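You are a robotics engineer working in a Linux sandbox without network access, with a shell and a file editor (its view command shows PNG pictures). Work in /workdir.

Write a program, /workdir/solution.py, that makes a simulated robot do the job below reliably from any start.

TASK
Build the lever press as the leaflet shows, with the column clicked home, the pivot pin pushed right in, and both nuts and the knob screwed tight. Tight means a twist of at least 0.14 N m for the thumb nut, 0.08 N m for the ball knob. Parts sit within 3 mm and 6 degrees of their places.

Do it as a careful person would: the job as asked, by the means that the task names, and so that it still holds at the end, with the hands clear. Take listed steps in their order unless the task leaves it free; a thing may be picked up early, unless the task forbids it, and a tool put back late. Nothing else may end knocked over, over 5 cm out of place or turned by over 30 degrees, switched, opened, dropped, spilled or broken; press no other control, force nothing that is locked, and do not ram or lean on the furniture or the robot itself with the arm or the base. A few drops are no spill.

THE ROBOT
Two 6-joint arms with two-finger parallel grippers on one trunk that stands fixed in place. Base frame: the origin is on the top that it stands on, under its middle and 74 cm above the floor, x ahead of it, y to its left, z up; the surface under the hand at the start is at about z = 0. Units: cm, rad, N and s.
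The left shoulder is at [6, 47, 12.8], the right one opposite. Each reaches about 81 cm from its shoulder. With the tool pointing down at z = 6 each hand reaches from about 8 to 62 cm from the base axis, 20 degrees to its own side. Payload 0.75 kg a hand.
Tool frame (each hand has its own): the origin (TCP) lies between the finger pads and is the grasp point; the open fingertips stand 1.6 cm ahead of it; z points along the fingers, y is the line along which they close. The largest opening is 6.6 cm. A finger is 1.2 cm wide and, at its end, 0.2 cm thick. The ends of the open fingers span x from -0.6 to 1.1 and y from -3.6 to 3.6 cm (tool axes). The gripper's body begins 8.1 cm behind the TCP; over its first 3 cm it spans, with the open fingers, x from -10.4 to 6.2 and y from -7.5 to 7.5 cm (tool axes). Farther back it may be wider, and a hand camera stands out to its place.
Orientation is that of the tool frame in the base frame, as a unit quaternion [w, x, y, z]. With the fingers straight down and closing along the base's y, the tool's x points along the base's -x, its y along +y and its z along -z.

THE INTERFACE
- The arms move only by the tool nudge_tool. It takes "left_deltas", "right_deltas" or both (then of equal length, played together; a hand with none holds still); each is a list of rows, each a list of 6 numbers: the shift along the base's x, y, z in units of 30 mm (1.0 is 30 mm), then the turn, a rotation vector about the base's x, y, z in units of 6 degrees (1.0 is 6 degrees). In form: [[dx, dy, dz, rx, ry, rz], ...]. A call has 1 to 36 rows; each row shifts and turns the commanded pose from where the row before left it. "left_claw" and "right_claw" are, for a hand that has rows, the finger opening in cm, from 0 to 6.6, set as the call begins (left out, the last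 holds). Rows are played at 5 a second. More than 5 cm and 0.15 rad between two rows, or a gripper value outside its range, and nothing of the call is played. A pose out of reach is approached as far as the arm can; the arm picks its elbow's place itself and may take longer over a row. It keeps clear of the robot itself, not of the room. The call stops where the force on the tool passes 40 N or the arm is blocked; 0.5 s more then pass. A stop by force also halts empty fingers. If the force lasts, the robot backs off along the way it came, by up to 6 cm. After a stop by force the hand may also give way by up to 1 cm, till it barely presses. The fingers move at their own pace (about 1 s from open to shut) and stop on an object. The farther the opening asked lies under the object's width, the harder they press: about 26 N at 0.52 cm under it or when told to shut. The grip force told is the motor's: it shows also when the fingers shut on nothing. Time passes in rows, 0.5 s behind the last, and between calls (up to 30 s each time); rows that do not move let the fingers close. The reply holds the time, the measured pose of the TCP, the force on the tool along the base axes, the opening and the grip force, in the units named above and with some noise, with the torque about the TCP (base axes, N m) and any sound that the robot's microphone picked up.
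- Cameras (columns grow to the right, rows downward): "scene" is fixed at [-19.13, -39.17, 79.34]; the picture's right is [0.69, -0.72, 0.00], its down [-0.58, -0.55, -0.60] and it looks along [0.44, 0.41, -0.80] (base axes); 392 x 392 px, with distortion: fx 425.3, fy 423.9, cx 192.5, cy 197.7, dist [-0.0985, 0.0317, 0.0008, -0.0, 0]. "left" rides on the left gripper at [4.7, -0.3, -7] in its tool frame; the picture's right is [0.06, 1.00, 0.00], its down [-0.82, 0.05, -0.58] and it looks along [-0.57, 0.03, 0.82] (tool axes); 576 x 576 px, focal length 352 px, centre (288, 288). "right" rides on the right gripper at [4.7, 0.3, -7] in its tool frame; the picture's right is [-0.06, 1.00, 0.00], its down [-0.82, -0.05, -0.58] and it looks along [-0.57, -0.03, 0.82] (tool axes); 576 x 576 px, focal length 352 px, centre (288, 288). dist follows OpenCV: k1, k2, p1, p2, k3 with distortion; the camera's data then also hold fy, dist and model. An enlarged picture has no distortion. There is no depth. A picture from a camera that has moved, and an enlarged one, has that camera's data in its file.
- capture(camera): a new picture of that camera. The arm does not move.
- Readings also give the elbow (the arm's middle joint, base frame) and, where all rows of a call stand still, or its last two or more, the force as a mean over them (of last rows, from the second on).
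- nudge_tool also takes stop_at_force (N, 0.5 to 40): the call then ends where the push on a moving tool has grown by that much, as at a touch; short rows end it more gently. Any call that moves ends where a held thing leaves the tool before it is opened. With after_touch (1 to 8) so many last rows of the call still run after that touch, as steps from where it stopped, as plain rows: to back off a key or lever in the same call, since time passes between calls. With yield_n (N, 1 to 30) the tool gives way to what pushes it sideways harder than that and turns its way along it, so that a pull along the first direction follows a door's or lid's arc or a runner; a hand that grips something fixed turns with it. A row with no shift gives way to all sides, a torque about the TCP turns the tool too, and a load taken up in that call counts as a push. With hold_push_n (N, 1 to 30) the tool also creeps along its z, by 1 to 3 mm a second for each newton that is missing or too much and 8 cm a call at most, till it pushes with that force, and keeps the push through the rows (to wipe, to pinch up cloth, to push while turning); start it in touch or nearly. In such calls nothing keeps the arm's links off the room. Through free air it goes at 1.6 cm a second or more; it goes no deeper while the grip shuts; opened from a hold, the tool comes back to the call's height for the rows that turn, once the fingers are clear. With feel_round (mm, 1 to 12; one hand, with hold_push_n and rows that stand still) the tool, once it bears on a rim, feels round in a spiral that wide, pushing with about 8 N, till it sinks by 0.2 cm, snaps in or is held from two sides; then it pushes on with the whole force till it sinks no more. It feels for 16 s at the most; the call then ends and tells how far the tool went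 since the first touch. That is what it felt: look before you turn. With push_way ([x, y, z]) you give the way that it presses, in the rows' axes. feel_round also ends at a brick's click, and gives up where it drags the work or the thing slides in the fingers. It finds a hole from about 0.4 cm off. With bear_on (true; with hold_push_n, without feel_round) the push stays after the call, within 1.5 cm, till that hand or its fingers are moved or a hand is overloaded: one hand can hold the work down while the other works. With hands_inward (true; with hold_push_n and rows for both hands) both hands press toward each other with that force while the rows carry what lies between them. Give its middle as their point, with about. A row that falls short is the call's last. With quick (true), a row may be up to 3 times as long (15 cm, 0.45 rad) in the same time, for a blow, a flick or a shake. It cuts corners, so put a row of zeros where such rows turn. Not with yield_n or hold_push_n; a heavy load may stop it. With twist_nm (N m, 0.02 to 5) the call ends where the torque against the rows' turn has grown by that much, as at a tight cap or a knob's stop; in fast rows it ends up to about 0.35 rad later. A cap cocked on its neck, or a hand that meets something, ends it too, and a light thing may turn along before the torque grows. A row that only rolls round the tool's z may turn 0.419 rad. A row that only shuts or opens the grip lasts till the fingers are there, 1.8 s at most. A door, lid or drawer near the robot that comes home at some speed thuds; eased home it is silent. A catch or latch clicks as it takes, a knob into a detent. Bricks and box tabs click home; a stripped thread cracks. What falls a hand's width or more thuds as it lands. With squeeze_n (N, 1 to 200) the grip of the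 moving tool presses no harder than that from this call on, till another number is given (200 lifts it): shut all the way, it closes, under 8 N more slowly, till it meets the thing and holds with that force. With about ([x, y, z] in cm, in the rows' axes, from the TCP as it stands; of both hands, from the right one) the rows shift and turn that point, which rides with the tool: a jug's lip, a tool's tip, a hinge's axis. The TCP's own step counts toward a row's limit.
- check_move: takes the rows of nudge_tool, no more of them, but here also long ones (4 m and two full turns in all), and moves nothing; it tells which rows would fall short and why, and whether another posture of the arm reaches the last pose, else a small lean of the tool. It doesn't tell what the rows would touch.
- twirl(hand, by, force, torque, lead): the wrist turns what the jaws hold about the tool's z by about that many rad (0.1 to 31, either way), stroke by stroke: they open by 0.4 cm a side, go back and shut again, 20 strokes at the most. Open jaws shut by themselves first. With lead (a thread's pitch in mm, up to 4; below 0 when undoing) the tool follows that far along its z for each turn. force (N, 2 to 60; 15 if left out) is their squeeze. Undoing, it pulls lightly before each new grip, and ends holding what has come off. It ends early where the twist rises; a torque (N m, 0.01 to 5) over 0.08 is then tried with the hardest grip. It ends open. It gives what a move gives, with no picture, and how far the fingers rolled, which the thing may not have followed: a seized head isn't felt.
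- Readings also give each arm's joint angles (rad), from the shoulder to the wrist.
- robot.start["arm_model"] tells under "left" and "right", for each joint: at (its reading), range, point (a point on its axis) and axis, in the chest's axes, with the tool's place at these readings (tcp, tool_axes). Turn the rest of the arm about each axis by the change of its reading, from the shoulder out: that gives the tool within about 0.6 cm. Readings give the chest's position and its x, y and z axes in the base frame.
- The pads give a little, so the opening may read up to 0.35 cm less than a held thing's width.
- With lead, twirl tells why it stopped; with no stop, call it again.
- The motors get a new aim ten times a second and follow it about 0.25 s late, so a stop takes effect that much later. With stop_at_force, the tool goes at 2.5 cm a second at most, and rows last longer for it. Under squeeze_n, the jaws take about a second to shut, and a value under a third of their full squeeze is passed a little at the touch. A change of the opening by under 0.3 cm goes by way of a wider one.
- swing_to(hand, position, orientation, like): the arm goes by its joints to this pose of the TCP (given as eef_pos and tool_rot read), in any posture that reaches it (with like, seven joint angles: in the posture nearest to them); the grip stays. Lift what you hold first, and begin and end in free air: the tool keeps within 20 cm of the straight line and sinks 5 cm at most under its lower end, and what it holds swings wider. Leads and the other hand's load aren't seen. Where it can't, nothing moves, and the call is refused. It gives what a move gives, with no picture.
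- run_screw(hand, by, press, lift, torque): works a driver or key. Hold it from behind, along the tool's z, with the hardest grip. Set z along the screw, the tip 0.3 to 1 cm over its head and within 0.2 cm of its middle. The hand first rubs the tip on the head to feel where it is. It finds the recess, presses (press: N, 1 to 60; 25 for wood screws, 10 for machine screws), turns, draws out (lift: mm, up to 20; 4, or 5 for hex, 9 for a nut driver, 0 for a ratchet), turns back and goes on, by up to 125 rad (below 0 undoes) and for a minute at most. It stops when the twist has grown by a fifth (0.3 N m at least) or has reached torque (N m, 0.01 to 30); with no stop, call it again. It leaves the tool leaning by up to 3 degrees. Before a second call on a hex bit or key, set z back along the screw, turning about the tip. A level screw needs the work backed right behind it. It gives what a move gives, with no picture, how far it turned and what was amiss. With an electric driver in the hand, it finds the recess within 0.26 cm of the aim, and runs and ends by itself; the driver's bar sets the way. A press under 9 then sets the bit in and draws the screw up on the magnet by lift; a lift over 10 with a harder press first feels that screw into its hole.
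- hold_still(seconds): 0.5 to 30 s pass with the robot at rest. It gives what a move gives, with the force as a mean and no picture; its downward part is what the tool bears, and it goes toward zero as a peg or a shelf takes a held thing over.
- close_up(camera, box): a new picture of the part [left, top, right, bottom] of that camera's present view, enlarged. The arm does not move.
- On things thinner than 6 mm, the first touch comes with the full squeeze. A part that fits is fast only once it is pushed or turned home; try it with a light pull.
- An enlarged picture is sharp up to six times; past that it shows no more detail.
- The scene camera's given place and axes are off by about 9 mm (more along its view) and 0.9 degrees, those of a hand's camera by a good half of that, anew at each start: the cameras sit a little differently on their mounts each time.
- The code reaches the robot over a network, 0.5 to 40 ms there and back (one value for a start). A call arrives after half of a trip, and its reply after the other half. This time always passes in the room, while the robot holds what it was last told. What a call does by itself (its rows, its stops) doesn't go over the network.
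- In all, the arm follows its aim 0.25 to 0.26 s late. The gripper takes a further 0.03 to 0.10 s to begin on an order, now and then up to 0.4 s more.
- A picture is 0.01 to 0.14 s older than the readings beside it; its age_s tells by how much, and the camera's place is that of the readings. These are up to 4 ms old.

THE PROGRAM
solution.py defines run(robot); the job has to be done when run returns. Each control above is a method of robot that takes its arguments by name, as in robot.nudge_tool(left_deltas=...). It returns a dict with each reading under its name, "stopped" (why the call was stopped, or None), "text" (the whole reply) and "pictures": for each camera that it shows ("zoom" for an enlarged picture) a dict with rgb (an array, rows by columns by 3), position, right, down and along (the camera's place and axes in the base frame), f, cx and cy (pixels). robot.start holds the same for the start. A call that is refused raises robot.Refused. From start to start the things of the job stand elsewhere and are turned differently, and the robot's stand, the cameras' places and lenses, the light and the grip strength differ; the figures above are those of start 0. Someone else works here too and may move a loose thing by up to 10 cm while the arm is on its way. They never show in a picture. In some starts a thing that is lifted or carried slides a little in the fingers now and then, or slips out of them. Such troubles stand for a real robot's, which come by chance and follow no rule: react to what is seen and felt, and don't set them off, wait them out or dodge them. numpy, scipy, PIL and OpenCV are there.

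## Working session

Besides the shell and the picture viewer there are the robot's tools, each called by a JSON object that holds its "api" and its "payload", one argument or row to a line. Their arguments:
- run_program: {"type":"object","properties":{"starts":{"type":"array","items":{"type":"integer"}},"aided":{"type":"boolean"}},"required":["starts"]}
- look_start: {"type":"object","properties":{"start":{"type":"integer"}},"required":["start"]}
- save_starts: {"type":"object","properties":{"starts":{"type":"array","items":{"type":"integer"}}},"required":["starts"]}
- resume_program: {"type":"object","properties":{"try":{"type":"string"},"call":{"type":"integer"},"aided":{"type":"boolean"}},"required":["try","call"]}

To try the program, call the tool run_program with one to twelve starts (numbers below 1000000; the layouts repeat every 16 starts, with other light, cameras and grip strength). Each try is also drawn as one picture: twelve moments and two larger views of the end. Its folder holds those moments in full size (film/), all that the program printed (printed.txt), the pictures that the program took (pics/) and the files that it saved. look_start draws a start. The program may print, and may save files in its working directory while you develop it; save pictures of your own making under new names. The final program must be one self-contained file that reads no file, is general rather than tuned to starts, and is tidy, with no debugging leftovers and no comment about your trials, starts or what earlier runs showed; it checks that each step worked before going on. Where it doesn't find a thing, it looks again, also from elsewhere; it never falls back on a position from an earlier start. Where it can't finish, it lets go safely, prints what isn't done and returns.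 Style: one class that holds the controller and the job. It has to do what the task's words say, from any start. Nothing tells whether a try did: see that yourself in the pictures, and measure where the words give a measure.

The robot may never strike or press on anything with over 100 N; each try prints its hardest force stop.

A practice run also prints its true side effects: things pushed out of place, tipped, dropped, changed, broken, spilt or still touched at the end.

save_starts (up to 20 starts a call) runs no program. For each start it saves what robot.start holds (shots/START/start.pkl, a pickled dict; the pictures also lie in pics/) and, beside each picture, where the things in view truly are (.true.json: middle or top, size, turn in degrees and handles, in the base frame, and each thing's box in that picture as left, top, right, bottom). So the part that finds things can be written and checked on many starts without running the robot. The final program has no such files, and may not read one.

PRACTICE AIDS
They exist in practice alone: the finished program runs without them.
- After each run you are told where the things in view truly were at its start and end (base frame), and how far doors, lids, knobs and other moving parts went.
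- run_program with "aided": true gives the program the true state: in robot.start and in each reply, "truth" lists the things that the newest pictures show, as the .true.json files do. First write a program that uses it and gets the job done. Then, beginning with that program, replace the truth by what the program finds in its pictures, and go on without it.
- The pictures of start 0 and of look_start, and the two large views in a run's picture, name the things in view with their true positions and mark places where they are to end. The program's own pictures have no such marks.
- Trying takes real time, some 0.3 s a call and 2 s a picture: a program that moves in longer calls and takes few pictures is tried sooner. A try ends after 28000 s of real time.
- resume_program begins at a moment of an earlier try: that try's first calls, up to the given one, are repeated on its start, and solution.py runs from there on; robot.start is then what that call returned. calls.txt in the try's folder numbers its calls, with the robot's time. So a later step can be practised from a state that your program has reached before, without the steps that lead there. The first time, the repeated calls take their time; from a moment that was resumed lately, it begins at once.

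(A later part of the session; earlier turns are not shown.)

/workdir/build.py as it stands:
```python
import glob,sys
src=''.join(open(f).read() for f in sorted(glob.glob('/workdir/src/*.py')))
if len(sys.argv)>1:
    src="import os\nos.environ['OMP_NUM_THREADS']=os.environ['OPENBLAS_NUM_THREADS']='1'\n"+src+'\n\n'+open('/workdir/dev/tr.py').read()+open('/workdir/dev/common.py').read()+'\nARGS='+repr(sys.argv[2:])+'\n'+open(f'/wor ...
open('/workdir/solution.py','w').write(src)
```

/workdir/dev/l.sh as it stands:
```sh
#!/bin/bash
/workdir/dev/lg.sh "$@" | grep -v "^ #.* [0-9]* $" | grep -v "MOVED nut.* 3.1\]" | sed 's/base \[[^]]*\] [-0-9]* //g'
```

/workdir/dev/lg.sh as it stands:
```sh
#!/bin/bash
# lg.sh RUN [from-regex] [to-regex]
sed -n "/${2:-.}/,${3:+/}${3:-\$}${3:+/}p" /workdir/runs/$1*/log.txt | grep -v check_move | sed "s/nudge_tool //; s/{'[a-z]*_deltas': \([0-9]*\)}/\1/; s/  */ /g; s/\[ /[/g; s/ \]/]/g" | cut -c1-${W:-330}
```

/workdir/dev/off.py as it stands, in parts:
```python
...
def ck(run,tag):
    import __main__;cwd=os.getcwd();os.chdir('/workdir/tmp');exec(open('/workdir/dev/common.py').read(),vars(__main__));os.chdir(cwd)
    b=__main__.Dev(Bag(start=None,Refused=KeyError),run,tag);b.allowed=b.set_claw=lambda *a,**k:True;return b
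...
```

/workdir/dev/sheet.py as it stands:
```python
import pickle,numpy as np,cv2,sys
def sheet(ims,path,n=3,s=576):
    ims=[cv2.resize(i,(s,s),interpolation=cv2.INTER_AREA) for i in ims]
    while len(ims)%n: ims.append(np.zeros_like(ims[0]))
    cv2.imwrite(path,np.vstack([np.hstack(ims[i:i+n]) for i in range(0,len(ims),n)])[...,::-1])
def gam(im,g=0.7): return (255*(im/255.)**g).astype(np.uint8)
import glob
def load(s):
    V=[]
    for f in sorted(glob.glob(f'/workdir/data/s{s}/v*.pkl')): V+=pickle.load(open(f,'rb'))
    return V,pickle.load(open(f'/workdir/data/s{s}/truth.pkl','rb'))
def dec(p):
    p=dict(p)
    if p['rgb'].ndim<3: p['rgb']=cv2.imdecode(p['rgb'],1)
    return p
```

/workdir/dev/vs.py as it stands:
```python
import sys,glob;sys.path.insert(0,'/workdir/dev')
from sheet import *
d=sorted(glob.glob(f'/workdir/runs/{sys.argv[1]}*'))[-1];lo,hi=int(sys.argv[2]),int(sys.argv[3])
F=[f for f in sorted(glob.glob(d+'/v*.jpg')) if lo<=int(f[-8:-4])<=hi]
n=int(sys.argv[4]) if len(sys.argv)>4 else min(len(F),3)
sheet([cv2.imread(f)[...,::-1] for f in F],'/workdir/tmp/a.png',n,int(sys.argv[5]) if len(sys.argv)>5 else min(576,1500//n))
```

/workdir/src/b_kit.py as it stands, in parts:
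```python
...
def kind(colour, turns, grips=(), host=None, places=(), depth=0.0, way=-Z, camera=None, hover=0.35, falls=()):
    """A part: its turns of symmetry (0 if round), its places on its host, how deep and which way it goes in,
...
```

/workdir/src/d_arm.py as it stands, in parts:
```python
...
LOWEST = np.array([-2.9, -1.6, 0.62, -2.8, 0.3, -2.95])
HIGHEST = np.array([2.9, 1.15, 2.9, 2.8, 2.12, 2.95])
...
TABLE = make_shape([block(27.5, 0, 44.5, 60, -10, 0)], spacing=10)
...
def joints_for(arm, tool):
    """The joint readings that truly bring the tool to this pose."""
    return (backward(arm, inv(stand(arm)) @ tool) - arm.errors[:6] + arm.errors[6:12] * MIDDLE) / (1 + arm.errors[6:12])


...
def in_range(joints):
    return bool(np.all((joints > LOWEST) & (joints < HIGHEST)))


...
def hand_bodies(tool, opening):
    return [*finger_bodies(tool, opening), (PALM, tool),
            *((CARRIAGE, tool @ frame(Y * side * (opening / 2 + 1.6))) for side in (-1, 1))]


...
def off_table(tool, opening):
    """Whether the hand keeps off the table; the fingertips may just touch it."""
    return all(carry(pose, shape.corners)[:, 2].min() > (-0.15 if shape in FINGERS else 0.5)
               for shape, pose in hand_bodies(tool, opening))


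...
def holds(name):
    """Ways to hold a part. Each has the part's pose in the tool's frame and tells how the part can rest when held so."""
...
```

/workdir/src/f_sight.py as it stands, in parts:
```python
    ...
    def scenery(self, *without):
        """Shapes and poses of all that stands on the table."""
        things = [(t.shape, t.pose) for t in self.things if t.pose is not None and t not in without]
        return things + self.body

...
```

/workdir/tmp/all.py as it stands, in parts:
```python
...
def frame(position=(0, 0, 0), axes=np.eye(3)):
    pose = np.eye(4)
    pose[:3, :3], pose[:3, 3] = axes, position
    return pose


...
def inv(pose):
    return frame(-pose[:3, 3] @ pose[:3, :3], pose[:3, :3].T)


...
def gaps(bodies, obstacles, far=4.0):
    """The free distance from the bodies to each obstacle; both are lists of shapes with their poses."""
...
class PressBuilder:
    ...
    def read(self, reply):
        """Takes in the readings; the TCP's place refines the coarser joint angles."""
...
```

View /workdir/tmp/a.png

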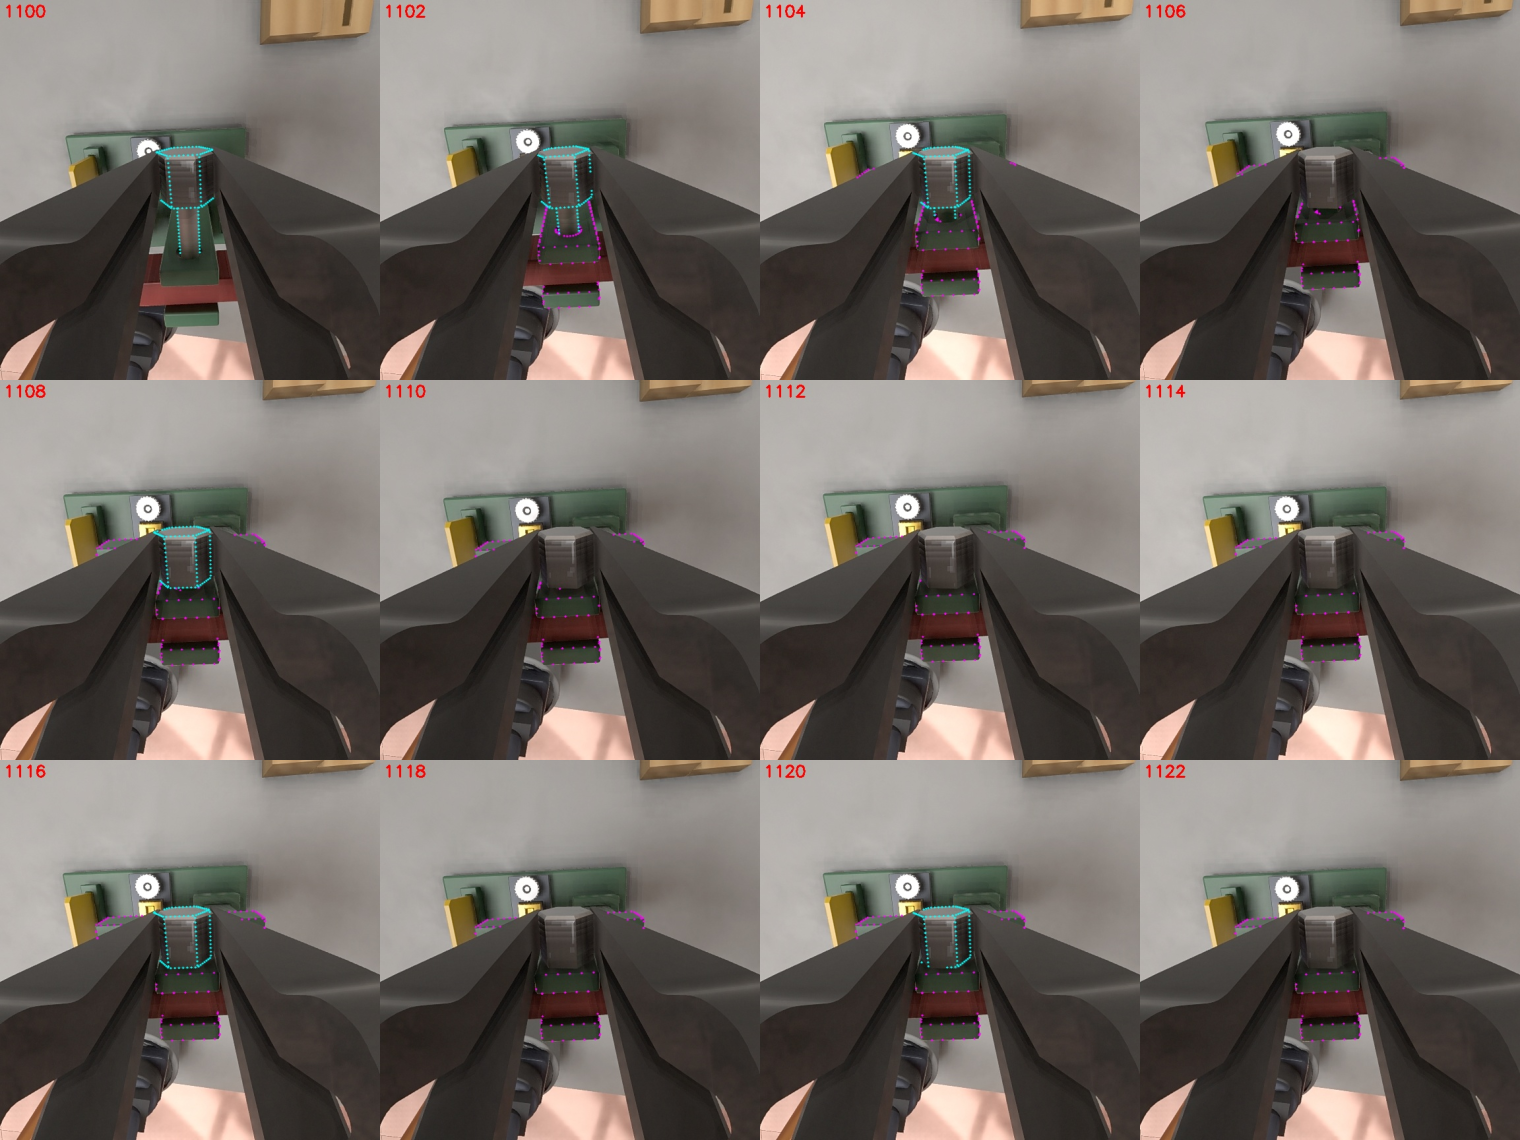

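```bash
cd /workdir; dev/lg.sh 053_start16 "===== column" "CHECKPOINT column" | cut -c1-200 | head -75; echo ......; dev/lg.sh 053_start30 "===== head" "CHECKPOINT head" | cut -c1-200 | head -40
```

```text
 ===== column left 1.2 (0, 0) False False
 #633 r t=720 23 [22.71 -37.25 26.97] F [9. 7.7 7.6] w 6.62 0 
 #634 l t=721 2 [22.13 37.97 26.8] F [0.2 1.4 -1.2] w 3.1 0 
 #636 l t=724 12 [24.64 24.32 16.09] F [1.7 -0.2 6.5] w 3.1 0 
 fit#637 column 0.67 len 35 [-0.02 0.06 0.04] [-0.03 0.21 -0.25]
 #638 l t=726 5 [26.74 26.25 15.08] F [0. -2.3 7.3] w 3.1 0 
 #639 l t=728 5 [26.8 26.3 12.97] F [1.4 -2.2 7.1] w 3.1 0 
 fit#640 column 0.63 len 29 [0.05 -0.02 0.02] [-0.03 -0.17 -0.01]
 #641 l t=729 6 [26.8 26.29 11.05] F [0.6 -1.8 8.] w 3.1 0 
 fit#642 column 0.72 len 29 [0.01 0. 0.05] [-0.02 -0.04 0.1]
 #643 l t=731 4 [26.79 26.3 11.02] F [0.2 -0.5 9.3] w 1.55 29 
 took [0.06 -0.04 -0.12] 1.55
 #644 l t=733 7 [26.74 26.45 15.31] F [0. -0.6 -12.3] w 1.55 29 
 fit#645 column held 0.76 len 26 [0.03 -0.01 -0.04] [-0.11 -0.16 0.23]
 #647 l t=739 28 [18.69 -2.21 16.42] F [2.2 -3.3 5.3] w 1.55 29 
 fit#648 column held 0.79 len 26 [-0.02 0.01 0.06] [0.13 0.1 0.1]
 fit#648 base 0.73 len 88 [0.14 -0.07 -0.02] [0.28 -0.13 0.1]
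 #649 l t=741 5 [21.6 -3.55 16.29] F [-10.7 33.5 -13.3] w 1.55 29 
 #650 l t=742 5 [21.68 -3.8 15.64] F [11. -33.4 8.2] w 1.55 29 
 fit#651 column held 0.75 len 26 [-0.01 0.16 0.01] [0.86 0.04 -0.14]
 fit#651 base 0.76 len 74 [-0. 0.03 0.08] [0.55 -0.09 -0.09]
 #652 l t=744 3 [22.71 -3.38 15.69] F [-10.8 30.9 -11.1] w 1.55 29 
 #653 swing_to l t=745 {} [21.85 -3.84 14.87] F [-0.7 2.2 -1.3] w 1.55 29 stopped (left hand): the force on the tool passed its limit at 40 N (the readings are from after the stop)
 #654 l t=746 3 [22.09 -3.71 14.81] F [-12.2 28.8 -5.8] w 1.55 29 
 #655 swing_to l t=747 {} [21.65 -3.82 14.96] F [-1. 1. -0.5] w 1.55 29 stopped (left hand): the force on the tool passed its limit at 40 N (the readings are from after the stop)
 settled [0.02 -0.04 2.71] TRUE [-0.07 -0.01 2.58] yaw 0 tilt 1 z [4.0, 15.3] base [24.1, 0.5] 57 0
 #656 l t=749 6 [21.76 -3.73 14.51] F [7.7 -25.4 18.4] w 1.55 28 
 entered [0.17 0.02 2.26] TRUE [-0.02 -0.09 2.18] yaw 0 tilt 1 z [3.5, 14.8] base [24.1, 0.5] 57 0
 #657 l t=753 17 [21.77 -3.87 12.9] F [-5.1 15.7 -2.4] w 1.55 29 
 entered [0.08 0.15 0.64] TRUE [-0.02 -0.09 0.58] yaw 0 tilt 2 z [1.9, 13.2] base [24.1, 0.5] 57 0
 fit#658 column held 0.76 len 23 [-0.01 0.22 0.04] [1.23 0.04 -0.15]
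 entered [-0.03 -0.04 0.68] TRUE [-0.02 -0.09 0.58] yaw 0 tilt 2 z [1.9, 13.2] base [24.1, 0.5] 57 0
 #659 l t=755 7 [21.63 -4.13 12.72] F [3.6 -15.3 6.2] w 1.56 29 stopped in row 7 (left hand): the force on the tool passed its limit at 40 N (the readings are from after the stop)
 #660 swing_to l t=756 {} [21.62 -4.03 12.76] F [3.9 -13.3 5.5] w 1.55 29 stopped (left hand): the force on the tool passed its limit at 40 N (the readings are from after the stop)
 left [-0.02 -0.22 0.54] TRUE [-0.16 -0.06 0.48] yaw 0 tilt 2 z [1.8, 13.2] base [24.1, 0.5] 57 0
 #661 l t=760 17 [21.55 -3.77 12.29] F [-2.2 4.5 3.] w 1.55 29 heard: snap
 fit#662 column held 0.77 len 23 [-0.17 0.15 0.08] [1.08 1.02 0.17]
 wiggled [-0.09 0.03 0.06] TRUE [0.01 0.04 -0.02] yaw 0 tilt 0 z [1.4, 12.7] base [24.1, 0.5] 57 0
 #663 l t=761 2 [21.55 -3.77 12.29] F [-2.6 7.6 -4.1] w 1.55 28 
 #664 l t=763 4 [21.54 -3.74 12.26] F [3.6 -13.9 4.8] w 2.96 0 
 #665 l t=766 9 [21.52 -3.75 16.2] F [-9.4 33.7 -12.1] w 2.96 0 
 #668 l t=767 36 [21.46 -3.39 17.05] F [-11.1 33.3 -12.] w 2.96 0 stopped in row 3 (left hand): the force on the tool passed its limit at 40 N (the readings are from after the stop)
 #669 swing_to l t=768 {} [21.44 -3.42 17.41] F [-6.8 20.3 -10.5] w 2.96 0 
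 #670 l t=770 36 [21.38 -3.46 17.24] F [-6.7 22.4 -10.5] w 2.96 0 stopped in row 6 (left hand): the force on the tool passed its limit at 40 N (the readings are from after the stop)
 #671 swing_to l t=770 {} [21.35 -3.45 17.54] F [-1.1 0.7 -2.1] w 2.96 0 
 SETBACK the left arm was stopped on its way
 #672 swing_to l t=771 {} [21.36 -3.46 17.36] F [8.3 -28.6 9.] w 2.96 0 
 #673 l t=772 2 [21.36 -3.46 17.36] F [4.6 -16.4 3.1] w 2.96 0 
 #674 l t=774 6 [21.19 -3.17 20.05] F [-6.4 24.2 -8.1] w 2.96 0 
 #675 l t=778 20 [19.19 3.41 26.16] F [9.1 -28.6 13.3] w 2.96 0 
 #676 swing_to r t=779 {} [22.47 -37.43 26.86] F [-1.8 -1.1 -5.9] w 6.62 0 
 #677 r t=780 2 [22.47 -37.43 26.87] F [-2.3 -1.1 -5.1] w 6.62 0 
 #678 r t=781 2 [22.46 -37.46 26.87] F [-1.2 -1. -5.7] w 6.62 0 
 ===== column right 0.8 (0, 0) False True
 #680 l t=787 26 [22.56 37.67 27.1] F [9.2 -6.7 9.5] w 2.96 0 
 #681 r t=788 2 [22.47 -37.47 26.99] F [-0.2 -0.3 -4.1] w 3.1 0 
 #683 r t=793 23 [18.17 -1.57 17.76] F [-4.1 -19. -3.9] w 3.1 0 
 fit#684 column 0.69 len 29 [-0.23 0.05 0.23] [0.15 0.11 0.36]
 #685 r t=795 5 [20.6 -3.47 16.62] F [7.1 22.4 4.1] w 3.1 0 
 #686 r t=796 5 [20.69 -3.49 14.82] F [1.2 4. 8.1] w 3.1 0 
 fit#687 column 0.67 len 26 [-0.01 0. -0.01] [0. 0.09 -0.37]
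 #688 r t=798 3 [21.63 -3.74 16.45] F [-0.9 -0.9 -8.8] w 3.1 0 
 #689 swing_to r t=798 {} [20.68 -3.38 14.78] F [2.1 3.1 6.] w 3.1 0 
 #690 r t=800 7 [20.54 -3.35 12.7] F [1. 3.5 6.9] w 3.1 0 
 fit#691 column 0.77 len 26 [-0.02 0.01 -0.01] [0.12 0.11 -0.21]
 #692 r t=802 4 [20.6 -3.37 12.58] F [-0.5 -3.2 4.4] w 1.54 29 
 took [0.01 0.06 -0.14] 1.54
 #693 r t=803 2 [20.61 -3.37 12.59] F [-4. -12.8 -9.5] w 1.54 29 
 #694 r t=805 4 [20.55 -3.4 12.6] F [0.2 1.4 -0.9] w 2.94 0 
 #695 r t=807 9 [20.57 -3.42 16.98] F [-1. -1.3 -9.4] w 2.94 0 
 #699 r t=811 17 [20.63 -11.06 12.63] F [-0.7 2.1 7.4] w 2.94 0 
 #700 r t=812 2 [20.62 -11.1 12.59] F [0.3 -1.2 3.] w 6.6 0 
 fit#701 base 0.68 len 71 [-0.07 0. 0.09] [0.12 0.18 -0.]
 fit#701 column 0.68 len 36 [-0.07 0. 0.04] [-0.19 0.12 -0.46]
 gap [0.04] TRUE [0.01 0.04 -0.02] yaw 0 tilt 0 z [1.4, 12.7] base [24.1, 0.5] 57 0
......
 ===== head left 5.2 (1, 30) [0. 0. 1. 8. 18.25 -0.] False
 #516 l t=642 2 [15.24 12.57 12.04] F [-0.6 0.6 0.9] w 3.69 0 
 #518 l t=646 18 [21.5 39.43 10.1] F [8.1 -7.1 -3.5] w 3.69 0 
 fit#519 head 0.77 len 78 [0.03 0.07 0.08] [0.05 -0.46 -0.28]
 #520 l t=647 3 [21.07 39.88 9.32] F [10.4 -7.4 -1.1] w 3.69 0 
 #521 l t=649 6 [20.51 40.58 7.68] F [0.6 -2.1 7.4] w 3.69 0 
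 fit#522 head 0.75 len 60 [0.01 -0.01 0.04] [-0.01 0.02 0.17]
 #523 l t=651 6 [19.87 41.49 5.95] F [0.7 -1.7 7.2] w 3.69 0 
 fit#524 head 0.75 len 38 [0.02 0.01 -0.] [-0.06 0.03 -0.06]
 #525 l t=652 4 [19.89 41.5 5.91] F [-0.1 -3.2 10.1] w 2.16 33 
 took [0.03 0.03 0.] 2.16
 #526 l t=654 7 [19.86 41.48 7.78] F [-0.3 -0.6 4.5] w 2.16 33 stopped in row 5 (left hand): the force on the tool passed its limit at 40 N (the readings are from after the stop)
 #527 swing_to l t=654 {} [19.85 41.47 7.76] F [-1.7 1.4 -2.3] w 2.16 33 
 SETBACK the left arm was stopped on its way
 #528 swing_to l t=655 {} [19.86 41.47 7.77] F [-1.4 1.5 -2.9] w 2.16 33 
 #529 l t=656 4 [19.86 41.47 7.77] F [-0.7 1.2 -3.6] w 2.16 33 
 #530 l t=658 2 [19.87 41.46 7.76] F [0.6 -0.3 -2.2] w 2.16 33 
 SLIP head #533 [-0.58 -0.01 0.89] tool [20. 40. 8.] at [18.5, 41.0, 5.7] tilt 11 w 2.16
 #533 l t=659 24 [19.84 41.33 8.91] F [0.9 -0.8 4.1] w 2.16 33 stopped in row 3 (left hand): the force on the tool passed its limit at 40 N (the readings are from after the stop)
 #534 swing_to l t=660 {} [19.83 41.33 8.87] F [2.8 -1.6 -2.2] w 2.2 32 
 SETBACK the left arm was stopped on its way
 #535 swing_to l t=660 {} [19.83 41.33 8.87] F [2.8 -2.8 -2.1] w 2.2 33 
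 #536 l t=662 4 [19.83 41.33 8.86] F [2. -1.7 -2.7] w 2.2 33 
 #537 l t=662 2 [19.83 41.33 8.86] F [2.3 -0.7 -2.4] w 2.2 33 
 SLIP head #540 [-1.44 1.89 -0.54] tool [33. 4. 8.] at [31.2, 4.1, 5.0] tilt 13 w 2.2
 #540 l t=668 23 [32.03 5.29 6.59] F [1.7 -1.1 3.4] w 2.2 34 
 SLID TRUE [-7.16 12.89 -9.8] yaw -99 tilt 13 z [0.3, 9.8] base [15.7, -0.8] -110 0
 fit#541 head held 0.44 len 31 [-0.07 -0.64 -0.79] [0.75 0.62 0.01]
 #542 l t=669 4 [31.96 4.53 6.31] F [-10.1 14.5 3.2] w 2.2 33 
 #543 l t=671 6 [31.73 3.92 6.17] F [5.6 -2.7 21.7] w 2.17 33 
 #544 l t=672 2 [31.71 3.88 6.13] F [-1.4 2.9 -1.3] w 2.19 33 
 MOVED head #544..545 [31. 2.7 4.7] 151.0 -> [31.6 3.8 4.4] 151.0 tilt 0 tools [33. 2. 7.] [22. -38. 28.]
 #545 l t=673 4 [31.67 3.83 6.16] F [0.3 0.1 -1.4] w 3.57 0 
 #546 l t=676 9 [32.69 5.84 9.79] F [-1.2 -0.2 -9.2] w 3.57 0 
 fit#547 head 0.77 len 54 [-0.3 -0.24 0.11] [-0.03 -0.14 0.22]
 #548 swing_to r t=676 {} [22.08 -36.77 27.48] F [-1. 0.7 -3.3] w 6.62 0 
 #549 r t=678 2 [22.08 -36.77 27.48] F [-0.5 1. -2.2] w 6.62 0 
 #550 r t=678 2 [22.08 -36.77 27.49] F [-1.1 0.4 -0.9] w 6.62 0 
 ===== head left 1.2 (0, 0) False False
 #551 l t=680 2 [32.83 5.91 10.] F [5.4 -6.7 -4.5] w 4.27 0 
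```

```bash
cd /workdir; python3 dev/vs.py 053_start30 515 542 4 380; grep -n -E "^ *(52[5-7]|53[2-4])\b" runs/053_start30/calls.txt | cut -c1-600; cat runs/053_start30/printed.txt | tail; cat dev/lay.py dev/pl.py
```

```text
525:525 652.4 s nudge_tool
526:526 653.8 s nudge_tool
527:527 654.5 s swing_to
532:532 657.6 s check_move
533:533 658.8 s nudge_tool
534:534 659.5 s swing_to
Setback: the left arm was stopped on its way.
Setback: the left arm was stopped on its way.
Setback: the lever is not home.
Setback: the knob is not where it was.
The press is built.
exec(open('/workdir/dev/off.py').read())
import json
def layout(s):
    R=Bag(start=pickle.load(open(f'/workdir/shots/{s%16}/start.pkl','rb')));b=PressBuilder(R)
    T=all_truth([dict(truth=(lambda j:j if isinstance(j,list) else j['things'])(json.load(open(f)))) for f in glob.glob(f'/workdir/shots/{s}/pics/*.true.json')])
    f=[f for f in glob.glob('/workdir/data/sv/*.pkl') if int(os.path.basename(f)[:-4])%16==s]
    if f: T=all_truth(pickle.load(open(f[0],'rb')))
    for t in b.things:
        for k,(n,p) in enumerate(T):
            if n==t.name: t.pose=p;t.lost=False;T.pop(k);break
    for n in IN_HOLDER:
        if b.named['holder'].pose is not None: b.attach(b.named[n],b.named['holder'],IN_HOLDER[n])
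    b.allowed=b.set_claw=lambda *a,**k:True
    return b
exec(open('/workdir/dev/lay.py').read())
for s in map(int,sys.argv[1:]):
    b=layout(s);b.allowed=b.set_claw=lambda *a,**k:True;out=[];t0=time.time()
    B=b.named['base'].pose
    for t in b.things:
        if not t.kind.host: continue
        if t.lost: out.append(t.name+'?')
        else:
            try: p=b.plan(t);out.append(t.name+':%s%s%.1f/%d,%d'%(p.arm.name[0],'' if p.stop is None else '>',p.cost,p.hold.rank,p.hold.tilt))
            except Setback: out.append(t.name+':--')
        b.attach(t,b.named[t.kind.host],t.seat)
    print(s,B[:2,3],round(heading(B)/DEG),' '.join(out),round(time.time()-t0))
```

View /workdir/tmp/a.png

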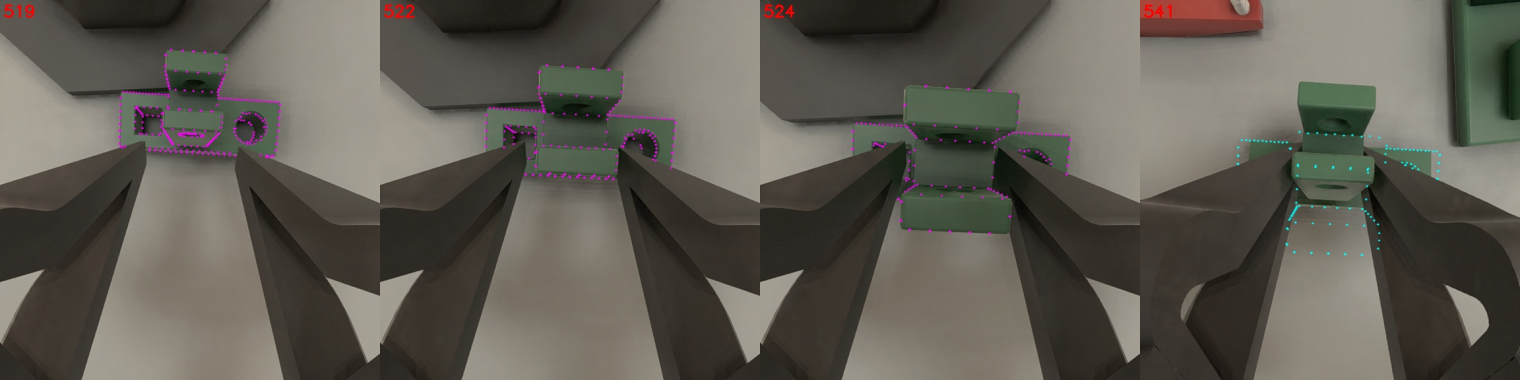

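```bash
cd /workdir; cat > dev/p30.py <<'E'
def run(robot):
    for k in range(12):
        r=robot.nudge_tool(left_deltas=[[0,0,.15,0,0,0],[0]*6])
        t=[t for t in r.get('truth') or [] if 'head' in t['name']]
        print(r['left_eef_pos'],r['left_wrist_force'],r['left_joint angles'],r['stopped'],t and (t[0]['centre'],t[0]['tilt']))
        if k in (5,11):
            robot.capture(camera='scene');robot.capture(camera='left');robot.close_up(camera='scene',box=[0,40,140,180])
E
python3 build.py p30
dev/l.sh 053_start24 "CHECKPOINT survey" | grep -v "fit#" | cut -c1-220 | sed -n 1,60p | grep -v -E "^ (@|entered|left|settled)"
```

```text
CHECKPOINT survey real 134 cpu 21 48
 ===== plate left 10.0 (0, -40) [0. 0. 1. 14. 6. -0.] False
 took [0.14 0.01 0.16] 3.94
 ===== plate right 2.6 (0, 0) False False
 took [-0.26 0.02 -0.11] 3.94
 gap [0.06] TRUE [-0. -0.03 0.] yaw -180 tilt 0 z [1.4, 2.4] 0
CHECKPOINT plate real 418 cpu 60 112
 CHECK left hand would fall short: row 9 (row 9: the arm would meet the robot's body; short by 1.5 cm and 0.0 rad; no clear posture reaches the las
 CHECK left hand would fall short: row 9 (row 9: the arm would meet the robot's body; short by 0.9 cm and 0.0 rad; no clear posture reaches the las
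 CHECK left hand would fall short: row 8 (row 8: the arm would meet the robot's body; short by 2.4 cm and 0.0 rad; no clear posture reaches the las
 CHECK left hand would fall short: row 9 (row 9: the arm would meet the robot's body; short by 1.3 cm and 0.0 rad; no clear posture reaches the las
 CHECK left hand would fall short: row 8, 9 (row 8: the arm would meet the robot's body; short by 0.4 cm and 0.0 rad; no clear posture reaches the 
 ===== nut left 2.3 (0, 0) False False
 took [0.02 -0.02 -0.08] 2.18
 gap [0.06] TRUE [0. -0.09 0.] yaw 86 tilt 0 z [2.4, 3.8] 0
CHECKPOINT nut real 520 cpu 62 237
 CHECK left hand would fall short: row 5, 6, 7 (row 5: the arm would meet the robot's body; short by 0.5 cm and 0.0 rad; another posture of the arm
 CHECK left hand would fall short: row 5, 6, 7 (row 5: the arm would meet the robot's body; short by 0.4 cm and 0.0 rad; another posture of the arm
 CHECK left hand would fall short: row 5, 6, 7 (row 5: the arm would meet the robot's body; short by 0.5 cm and 0.0 rad; another posture of the arm
 CHECK left hand would fall short: row 5, 6, 7 (row 5: the arm would meet the robot's body; short by 0.7 cm and 0.0 rad; another posture of the arm
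 CHECK left hand would fall short: row 6, 7 (row 6: the arm would meet the robot's body; short by 1.3 cm and 0.0 rad; another posture of the arm re
 CHECK left hand would fall short: row 5, 6, 7 (row 5: the arm would meet the robot's body; short by 1.7 cm and 0.0 rad; no clear posture reaches t
 SETBACK there is no grip that takes the nut to its place
 examined nut 0.66 [8.66 35.81 0.7] [-0. 0. 1.]
 found nut 0.66 [8.66 35.81 0.7] [-0. 0. 1.]
 found truly [8.8, 35.6, 0.7] yaw -19.0 tilt 0 believed tilt 0
 CHECK left hand would fall short: row 8, 9, 10 (row 8: the arm would meet the robot's body; short by 0.7 cm and 0.0 rad; another posture of the ar
 CHECK left hand would fall short: row 8, 9, 10 (row 8: the arm would meet the robot's body; short by 0.8 cm and 0.0 rad; another posture of the ar
 CHECK left hand would fall short: row 7, 8, 9 (row 7: the arm would meet the robot's body; short by 0.5 cm and 0.0 rad; another posture of the arm
 CHECK left hand would fall short: row 8, 9, 10 (row 8: the arm would meet the robot's body; short by 1.1 cm and 0.0 rad; another posture of the ar
 CHECK left hand would fall short: row 7, 8, 9 (row 7: the arm would meet the robot's body; short by 0.6 cm and 0.0 rad; another posture of the arm
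 CHECK left hand would fall short: row 8, 9, 10 (row 8: the arm would meet the robot's body; short by 1.7 cm and 0.0 rad; no clear posture reaches 
 SETBACK there is no grip that takes the nut to its place
 examined nut 0.67 [8.77 35.8 0.7] [0. -0. 1.]
 found nut 0.67 [8.77 35.8 0.7] [0. -0. 1.]
 found truly [8.8, 35.6, 0.7] yaw -19.0 tilt 0 believed tilt 0
 CHECK left hand would fall short: row 8, 9, 10 (row 8: the arm would meet the robot's body; short by 0.7 cm and 0.0 rad; another posture of the ar
 CHECK left hand would fall short: row 8, 9, 10 (row 8: the arm would meet the robot's body; short by 0.8 cm and 0.0 rad; another posture of the ar
 CHECK left hand would fall short: row 9, 10 (row 9: the arm would meet the robot's body; short by 1.4 cm and 0.0 rad; another posture of the arm r
 CHECK left hand would fall short: row 7, 8, 9 (row 7: the arm would meet the robot's body; short by 0.5 cm and 0.0 rad; another posture of the arm
 CHECK left hand would fall short: row 8, 9, 10 (row 8: the arm would meet the robot's body; short by 1.0 cm and 0.0 rad; another posture of the ar
 CHECK left hand would fall short: row 7, 8, 9 (row 7: the arm would meet the robot's body; short by 0.4 cm and 0.0 rad; another posture of the arm
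 CHECK left hand would fall short: row 8, 9, 10 (row 8: the arm would meet the robot's body; short by 1.7 cm and 0.0 rad; no clear posture reaches 
```

{"api": "resume_program", "payload": {
  "try": "053_start30",
  "call": 525,
  "aided": true
}}

```text
start 30: the program ran to its end; ended at 664 s after 18 calls; force stops 3, the hardest at 40 N; side effects: pr head is still touched; picture: runs/054_start30/film.png
truly, at the start (base frame, cm): press base middle [15.7, -0.8, 1.9], turned -110.0 degrees; die plate middle [5.0, 23.1, 0.5], turned 88.0 degrees; brass nest middle [33.1, 5.7, 1.2], turned -58.0 degrees; press head middle [18.5, 41.1, 4.4], turned 39.0 degrees; guide bush middle [7.6, -21.2, 1.9], turned -52.0 degrees; return spring middle [17.5, -22.7, 1.1], turned -38.0 degrees; steel ram middle [32.9, -28.8, 5.2], turned -60.0 degrees; finger guard middle [35.5, -33.3, 3.4], turned -60.0 degrees; red lever middle [37.2, -8.4, 1.6], turned 154.0 degrees; pivot pin middle [12.1, -35.3, 0.9], turned -119.0 degrees; thumb nut middle [16.9, 19.5, 0.7], turned 35.0 degrees; thumb nut middle [21.9, 33.3, 0.7], turned 153.0 degrees; square column middle [37.1, 16.7, 5.6], turned -57.0 degrees; ball knob middle [20.6, -39.8, 1.4], turned -175.0 degrees; wooden holder middle [34.2, -31.0, 1.5], turned -60.0 degrees; leaflet middle [56.4, -2.8, 13.3], turned -90.0 degrees
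truly, at the end (base frame, cm): press base middle [15.7, -0.8, 1.9], turned -110.0 degrees; die plate middle [15.4, -1.3, 1.9], turned 70.0 degrees; brass nest middle [15.4, -1.3, 2.6], turned -110.0 degrees; press head middle [18.1, 41.5, 5.5], turned 38.0 degrees; guide bush middle [7.6, -21.2, 1.9], turned -52.0 degrees; return spring middle [17.5, -22.7, 1.1], turned -38.0 degrees; steel ram middle [32.8, -28.8, 5.2], turned -60.0 degrees; finger guard middle [13.5, -6.8, 4.4], turned 70.0 degrees; red lever middle [37.2, -8.4, 1.6], turned 154.0 degrees; pivot pin middle [12.1, -35.3, 0.9], turned -119.0 degrees; thumb nut middle [12.5, -0.2, 3.1], turned -17.0 degrees; thumb nut middle [18.5, -2.4, 3.1], turned -35.0 degrees; square column middle [17.7, 4.8, 7.0], turned -110.0 degrees; ball knob middle [20.6, -39.8, 1.4], turned -175.0 degrees; wooden holder middle [34.1, -31.0, 1.5], turned -60.0 degrees
[19.78, 41.59, 5.96] [3.0, -1.6, -5.7] [0.658, -0.073, 0.0, 2.419, -0.213, 1.395, -0.236] None ([18.4, 41.2, 4.5], 0)
[19.55, 41.77, 6.26] [1.8, -2.0, -13.1] [0.658, -0.075, 0.0, 2.419, -0.213, 1.414, -0.241] None ([18.1, 41.4, 4.7], 1)
[19.53, 41.82, 6.59] [0.0, 0.2, -14.3] [0.658, -0.087, 0.0, 2.416, -0.213, 1.429, -0.246] None ([18.1, 41.5, 5.1], 1)
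[19.55, 41.81, 6.94] [0.3, 1.5, -19.6] [0.658, -0.096, 0.0, 2.41, -0.213, 1.443, -0.248] None ([18.1, 41.5, 5.4], 1)
[19.52, 41.83, 7.03] [1.4, -1.3, 0.6] [0.658, -0.098, 0.0, 2.409, -0.213, 1.449, -0.25] stopped in row 2 (left hand): the force on the tool passed its limit at 40 N (the readings are from after the stop); the commanded pose is now the measured one ([18.1, 41.5, 5.5], 0)
[19.51, 41.83, 7.03] [1.0, 1.2, -16.9] [0.658, -0.096, 0.0, 2.41, -0.213, 1.449, -0.251] None ([18.1, 41.5, 5.5], 0)
[19.51, 41.83, 7.03] [-2.4, 3.5, -37.1] [0.658, -0.096, 0.0, 2.409, -0.211, 1.449, -0.251] None ([18.1, 41.5, 5.5], 0)
[19.61, 41.83, 7.3] [2.0, -1.7, 2.7] [0.658, -0.099, 0.0, 2.403, -0.213, 1.461, -0.253] stopped in row 2 (left hand): the force on the tool passed its limit at 40 N (the readings are from after the stop); the commanded pose is now the measured one ([18.2, 41.4, 5.5], 1)
[19.51, 41.87, 7.33] [1.3, -1.1, -13.4] [0.658, -0.099, 0.0, 2.403, -0.213, 1.466, -0.255] None ([18.1, 41.5, 5.5], 1)
[19.51, 41.87, 7.32] [0.7, 1.3, -34.3] [0.658, -0.099, 0.0, 2.403, -0.213, 1.464, -0.257] None ([18.1, 41.5, 5.5], 1)
[19.55, 41.88, 7.48] [1.5, -1.2, 1.0] [0.656, -0.099, 0.0, 2.4, -0.215, 1.473, -0.258] stopped in row 2 (left hand): the force on the tool passed its limit at 40 N (the readings are from after the stop); the commanded pose is now the measured one ([18.2, 41.5, 5.5], 1)
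[19.52, 41.9, 7.49] [0.3, -0.1, -14.7] [0.656, -0.099, 0.0, 2.4, -0.215, 1.475, -0.258] None ([18.1, 41.5, 5.5], 1)
```

```bash
cd /workdir; ls runs/054_start30/pics | tail -14; python3 - <<'E'
import sys,glob;sys.path.insert(0,'/workdir/dev')
from sheet import *
F=sorted(glob.glob('/workdir/runs/054_start30/pics/*.png'))[-3:]+sorted(glob.glob('/workdir/runs/054_start30/film/*.png'))[-1:]
print(F)
sheet([cv2.resize(cv2.imread(f)[...,::-1],(700,700)) for f in F],'/workdir/tmp/a.png',2,700)
E
```

```text
577_scene.json
577_scene.png
578_left.json
578_left.png
579_zoom.json
579_zoom.png
586_scene.json
586_scene.png
587_left.json
587_left.png
588_zoom.json
588_zoom.png
['/workdir/runs/054_start30/pics/586_scene.png', '/workdir/runs/054_start30/pics/587_left.png', '/workdir/runs/054_start30/pics/588_zoom.png', '/workdir/runs/054_start30/film/11_664s.png']
```

View /workdir/tmp/a.png

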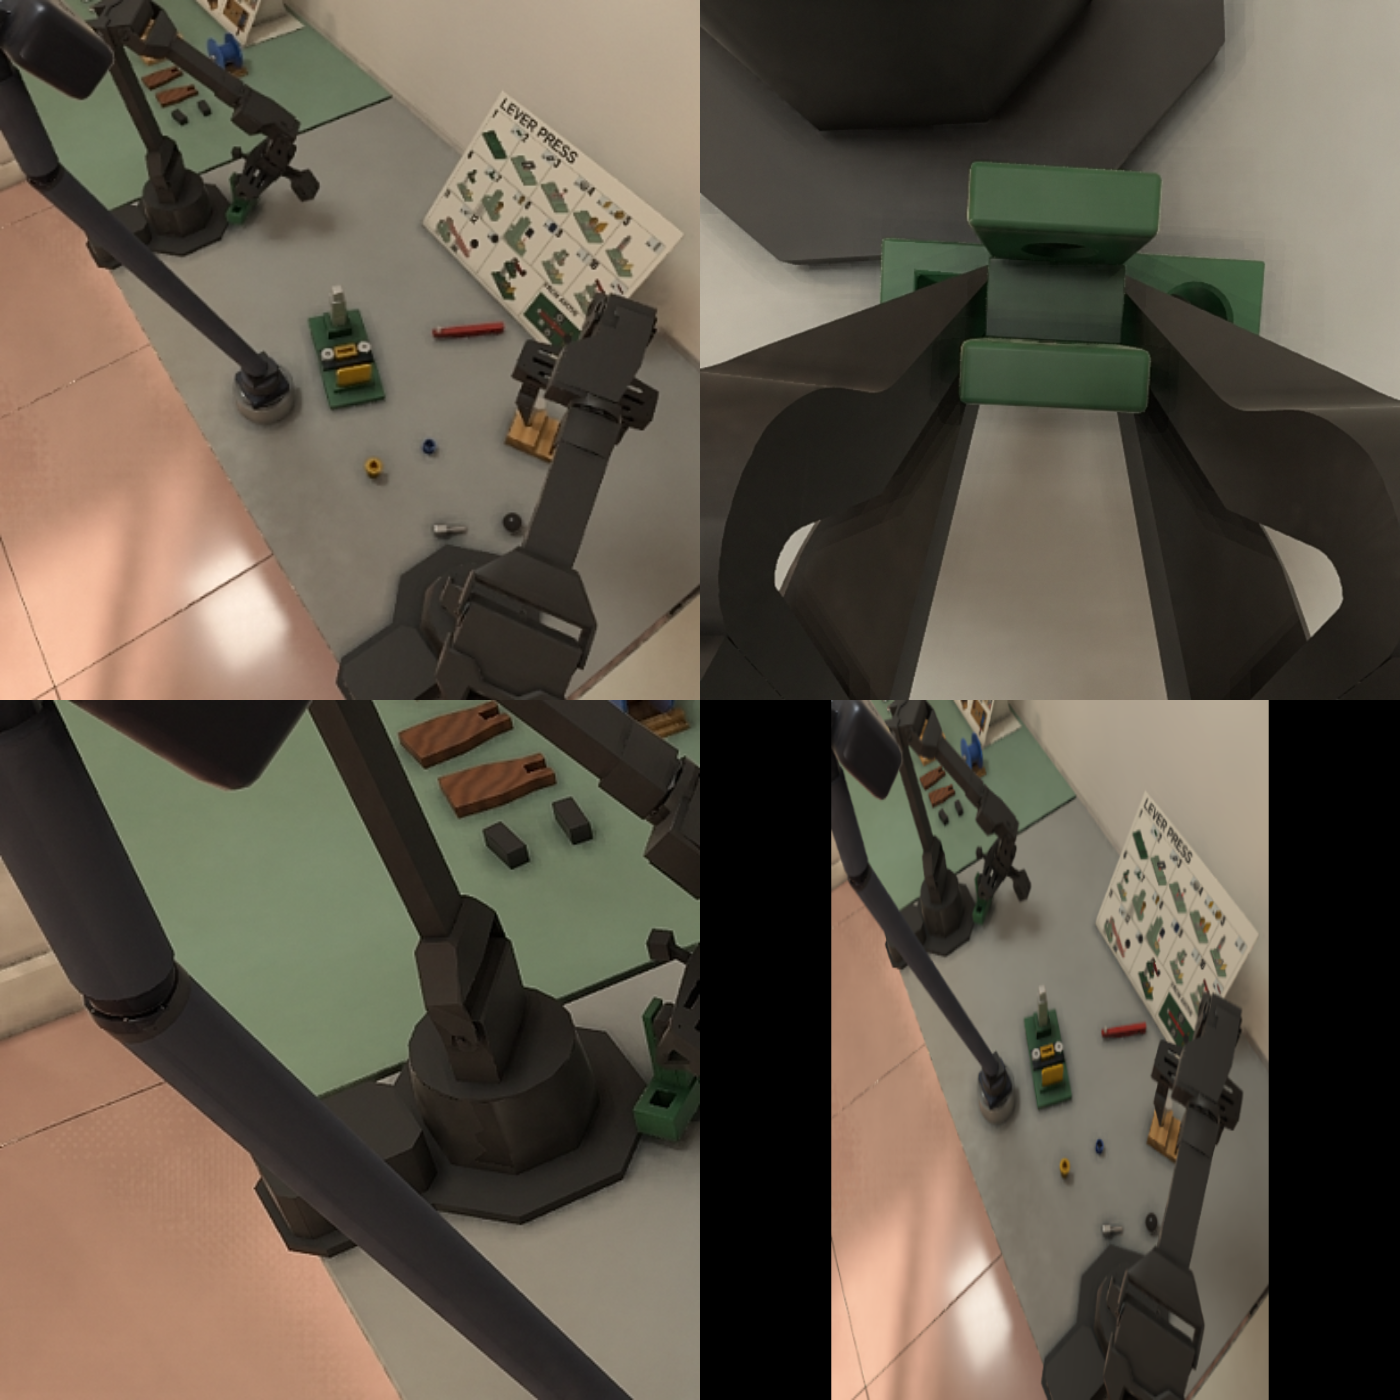

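```bash
cd /workdir; cat > dev/p30.py <<'E'
def run(robot):
    for k in range(12):
        r=robot.nudge_tool(left_deltas=[[.15,-.07,.05,0,0,0] if k<3 else [0,0,.2,0,0,0],[0]*6])
        t=[t for t in r.get('truth') or [] if 'head' in t['name']]
        print(r['left_eef_pos'],r['left_wrist_force'],bool(r['stopped']),t and (t[0]['centre'],t[0]['tilt']))
E
python3 build.py p30
cat > tmp/t2.py <<'E'
exec(open('/workdir/dev/off.py').read())
b=ck('053_start24','nut');t=[t for t in b.parts if t.name=='nut' and not t.done][0];arm=b.arms[0];print(t.pose[:3,3],arm.errors)
obst=b.scenery(t)
for hold in holds('nut'):
    out=[]
    for k,spin in enumerate(t.kind.spins):
        tool=t.pose@spin@inv(hold.pose)
        if tool[2,2]<0.1 and off_table(tool,hold.opening):
            tools=[tool,frame(3*Z)@tool,frame(5*Z)@tool,tool@frame(-4*Z)]
            J=np.array([joints_for(arm,e) for e in tools]);hands=[hand_bodies(e,hold.opening-.1) for e in tools]
            f=gaps([x for h in hands for x in h[:2]],obst).min();p=gaps([x for h in hands for x in h[2:]],obst+[(TABLE,frame())]).min()
            if f>0 and p>0.3: out.append('%d:%s f%.1f p%.1f'%(k*15,'ok' if in_range(J) else 'J'+str(np.flatnonzero(((J<LOWEST)|(J>HIGHEST)).any(0))),f,p))
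    if out: print(hold.rank,hold.tilt,out)
E
python3 tmp/t2.py; grep CHECK runs/053_start24/log.txt | sed -n 6,8p; cat dev/guard2.py
```

```text
[ 8.69 35.87  0.  ] [ 0.01  0.   -0.   -0.02 -0.01 -0.03  0.   -0.   -0.   -0.    0.   -0.   -0.29  0.17  0.19 -0.    0.  ]
0 30 ['0:ok f0.2 p1.5']
0 40 ['0:ok f0.1 p1.2']
0 -40 ['180:J[5] f0.3 p1.0']
0 -50 ['180:J[5] f0.3 p1.1']
   CHECK left hand would fall short: row 9 (row 9: the arm would meet the robot's body; short by 1.3 cm and 0.0 rad; no clear posture reaches the las
   CHECK left hand would fall short: row 8, 9 (row 8: the arm would meet the robot's body; short by 0.4 cm and 0.0 rad; no clear posture reaches the 
CHECKPOINT nut real 520 cpu 62 237
def run(robot):
    b=Dev(robot);arm=b.arms[0]
    for a in b.arms:
        b.drive(a, joint_line(a.goal, backward(a, polar_pose(a, *PARK))), free=False);b.aim_at(a,a.goal)
    for claw in (6.6,2.4):
        b.set_claw(arm,claw,6)
        for z in (1.8,8.4):
            for lean,roll,bank in ((0,0,0),(0,90,0),(0,170,0),(-12,90,0),(0,90,30),(0,90,-30),(0,60,0),(0,120,0)):
                lo,hi=8,24
                for _ in range(6):
                    r=(lo+hi)/2
                    path=joint_line(arm.goal,backward(arm,polar_pose(arm,60,24,20,lean,roll,bank)),5)+[backward(arm,polar_pose(arm,60,q,z,lean,roll,bank)) for q in (24,r)]
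                    lo,hi=(lo,r) if b.allowed(arm,path) else (r,hi)
                print(claw,z,lean,roll,bank,hi)
```

{"api": "resume_program", "payload": {
  "try": "053_start30",
  "call": 525,
  "aided": true
}}

```text
start 30: the program ran to its end; ended at 663 s after 12 calls; force stops 0; side effects: pr head is still touched; picture: runs/055_start30/film.png
truly, at the start (base frame, cm): press base middle [15.7, -0.8, 1.9], turned -110.0 degrees; die plate middle [5.0, 23.1, 0.5], turned 88.0 degrees; brass nest middle [33.1, 5.7, 1.2], turned -58.0 degrees; press head middle [18.5, 41.1, 4.4], turned 39.0 degrees; guide bush middle [7.6, -21.2, 1.9], turned -52.0 degrees; return spring middle [17.5, -22.7, 1.1], turned -38.0 degrees; steel ram middle [32.9, -28.8, 5.2], turned -60.0 degrees; finger guard middle [35.5, -33.3, 3.4], turned -60.0 degrees; red lever middle [37.2, -8.4, 1.6], turned 154.0 degrees; pivot pin middle [12.1, -35.3, 0.9], turned -119.0 degrees; thumb nut middle [16.9, 19.5, 0.7], turned 35.0 degrees; thumb nut middle [21.9, 33.3, 0.7], turned 153.0 degrees; square column middle [37.1, 16.7, 5.6], turned -57.0 degrees; ball knob middle [20.6, -39.8, 1.4], turned -175.0 degrees; wooden holder middle [34.2, -31.0, 1.5], turned -60.0 degrees; leaflet middle [56.4, -2.8, 13.3], turned -90.0 degrees
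truly, at the end (base frame, cm): press base middle [15.7, -0.8, 1.9], turned -110.0 degrees; die plate middle [15.4, -1.3, 1.9], turned 70.0 degrees; brass nest middle [15.4, -1.3, 2.6], turned -110.0 degrees; press head middle [19.6, 40.8, 9.5], turned 38.0 degrees; guide bush middle [7.6, -21.2, 1.9], turned -52.0 degrees; return spring middle [17.5, -22.7, 1.1], turned -38.0 degrees; steel ram middle [32.8, -28.8, 5.2], turned -60.0 degrees; finger guard middle [13.5, -6.8, 4.4], turned 70.0 degrees; red lever middle [37.2, -8.4, 1.6], turned 154.0 degrees; pivot pin middle [12.1, -35.3, 0.9], turned -119.0 degrees; thumb nut middle [12.5, -0.2, 3.1], turned -17.0 degrees; thumb nut middle [18.5, -2.4, 3.1], turned -35.0 degrees; square column middle [17.7, 4.8, 7.0], turned -110.0 degrees; ball knob middle [20.6, -39.8, 1.4], turned -175.0 degrees; wooden holder middle [34.1, -31.0, 1.5], turned -60.0 degrees
[19.94, 41.48, 5.9] [-11.6, 5.5, 2.8] False ([18.6, 41.1, 4.4], 0)
[20.45, 41.26, 5.95] [-9.1, 5.8, -3.0] False ([19.1, 40.9, 4.4], 0)
[20.9, 41.04, 6.03] [-8.9, 6.6, -3.2] False ([19.6, 40.7, 4.5], 0)
[20.81, 41.12, 6.35] [-3.7, 0.6, -9.2] False ([19.4, 40.8, 4.9], 1)
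[20.75, 41.17, 6.84] [-0.6, 0.7, -13.3] False ([19.4, 40.9, 5.3], 2)
[20.78, 41.16, 7.45] [-0.2, 0.6, -13.4] False ([19.4, 40.9, 5.9], 2)
[20.89, 41.08, 8.01] [-0.8, -0.5, -13.1] False ([19.5, 40.8, 6.5], 2)
[20.87, 41.12, 8.63] [-0.8, -1.1, -13.2] False ([19.5, 40.8, 7.1], 2)
[20.85, 41.14, 9.21] [-0.9, 0.3, -13.5] False ([19.5, 40.9, 7.7], 2)
[20.91, 41.08, 9.82] [0.1, -0.3, -13.5] False ([19.6, 40.8, 8.3], 2)
[20.9, 41.07, 10.4] [-1.1, -0.6, -12.4] False ([19.6, 40.8, 8.9], 2)
[20.92, 41.08, 11.0] [0.5, -0.6, -12.6] False ([19.6, 40.8, 9.5], 2)
```

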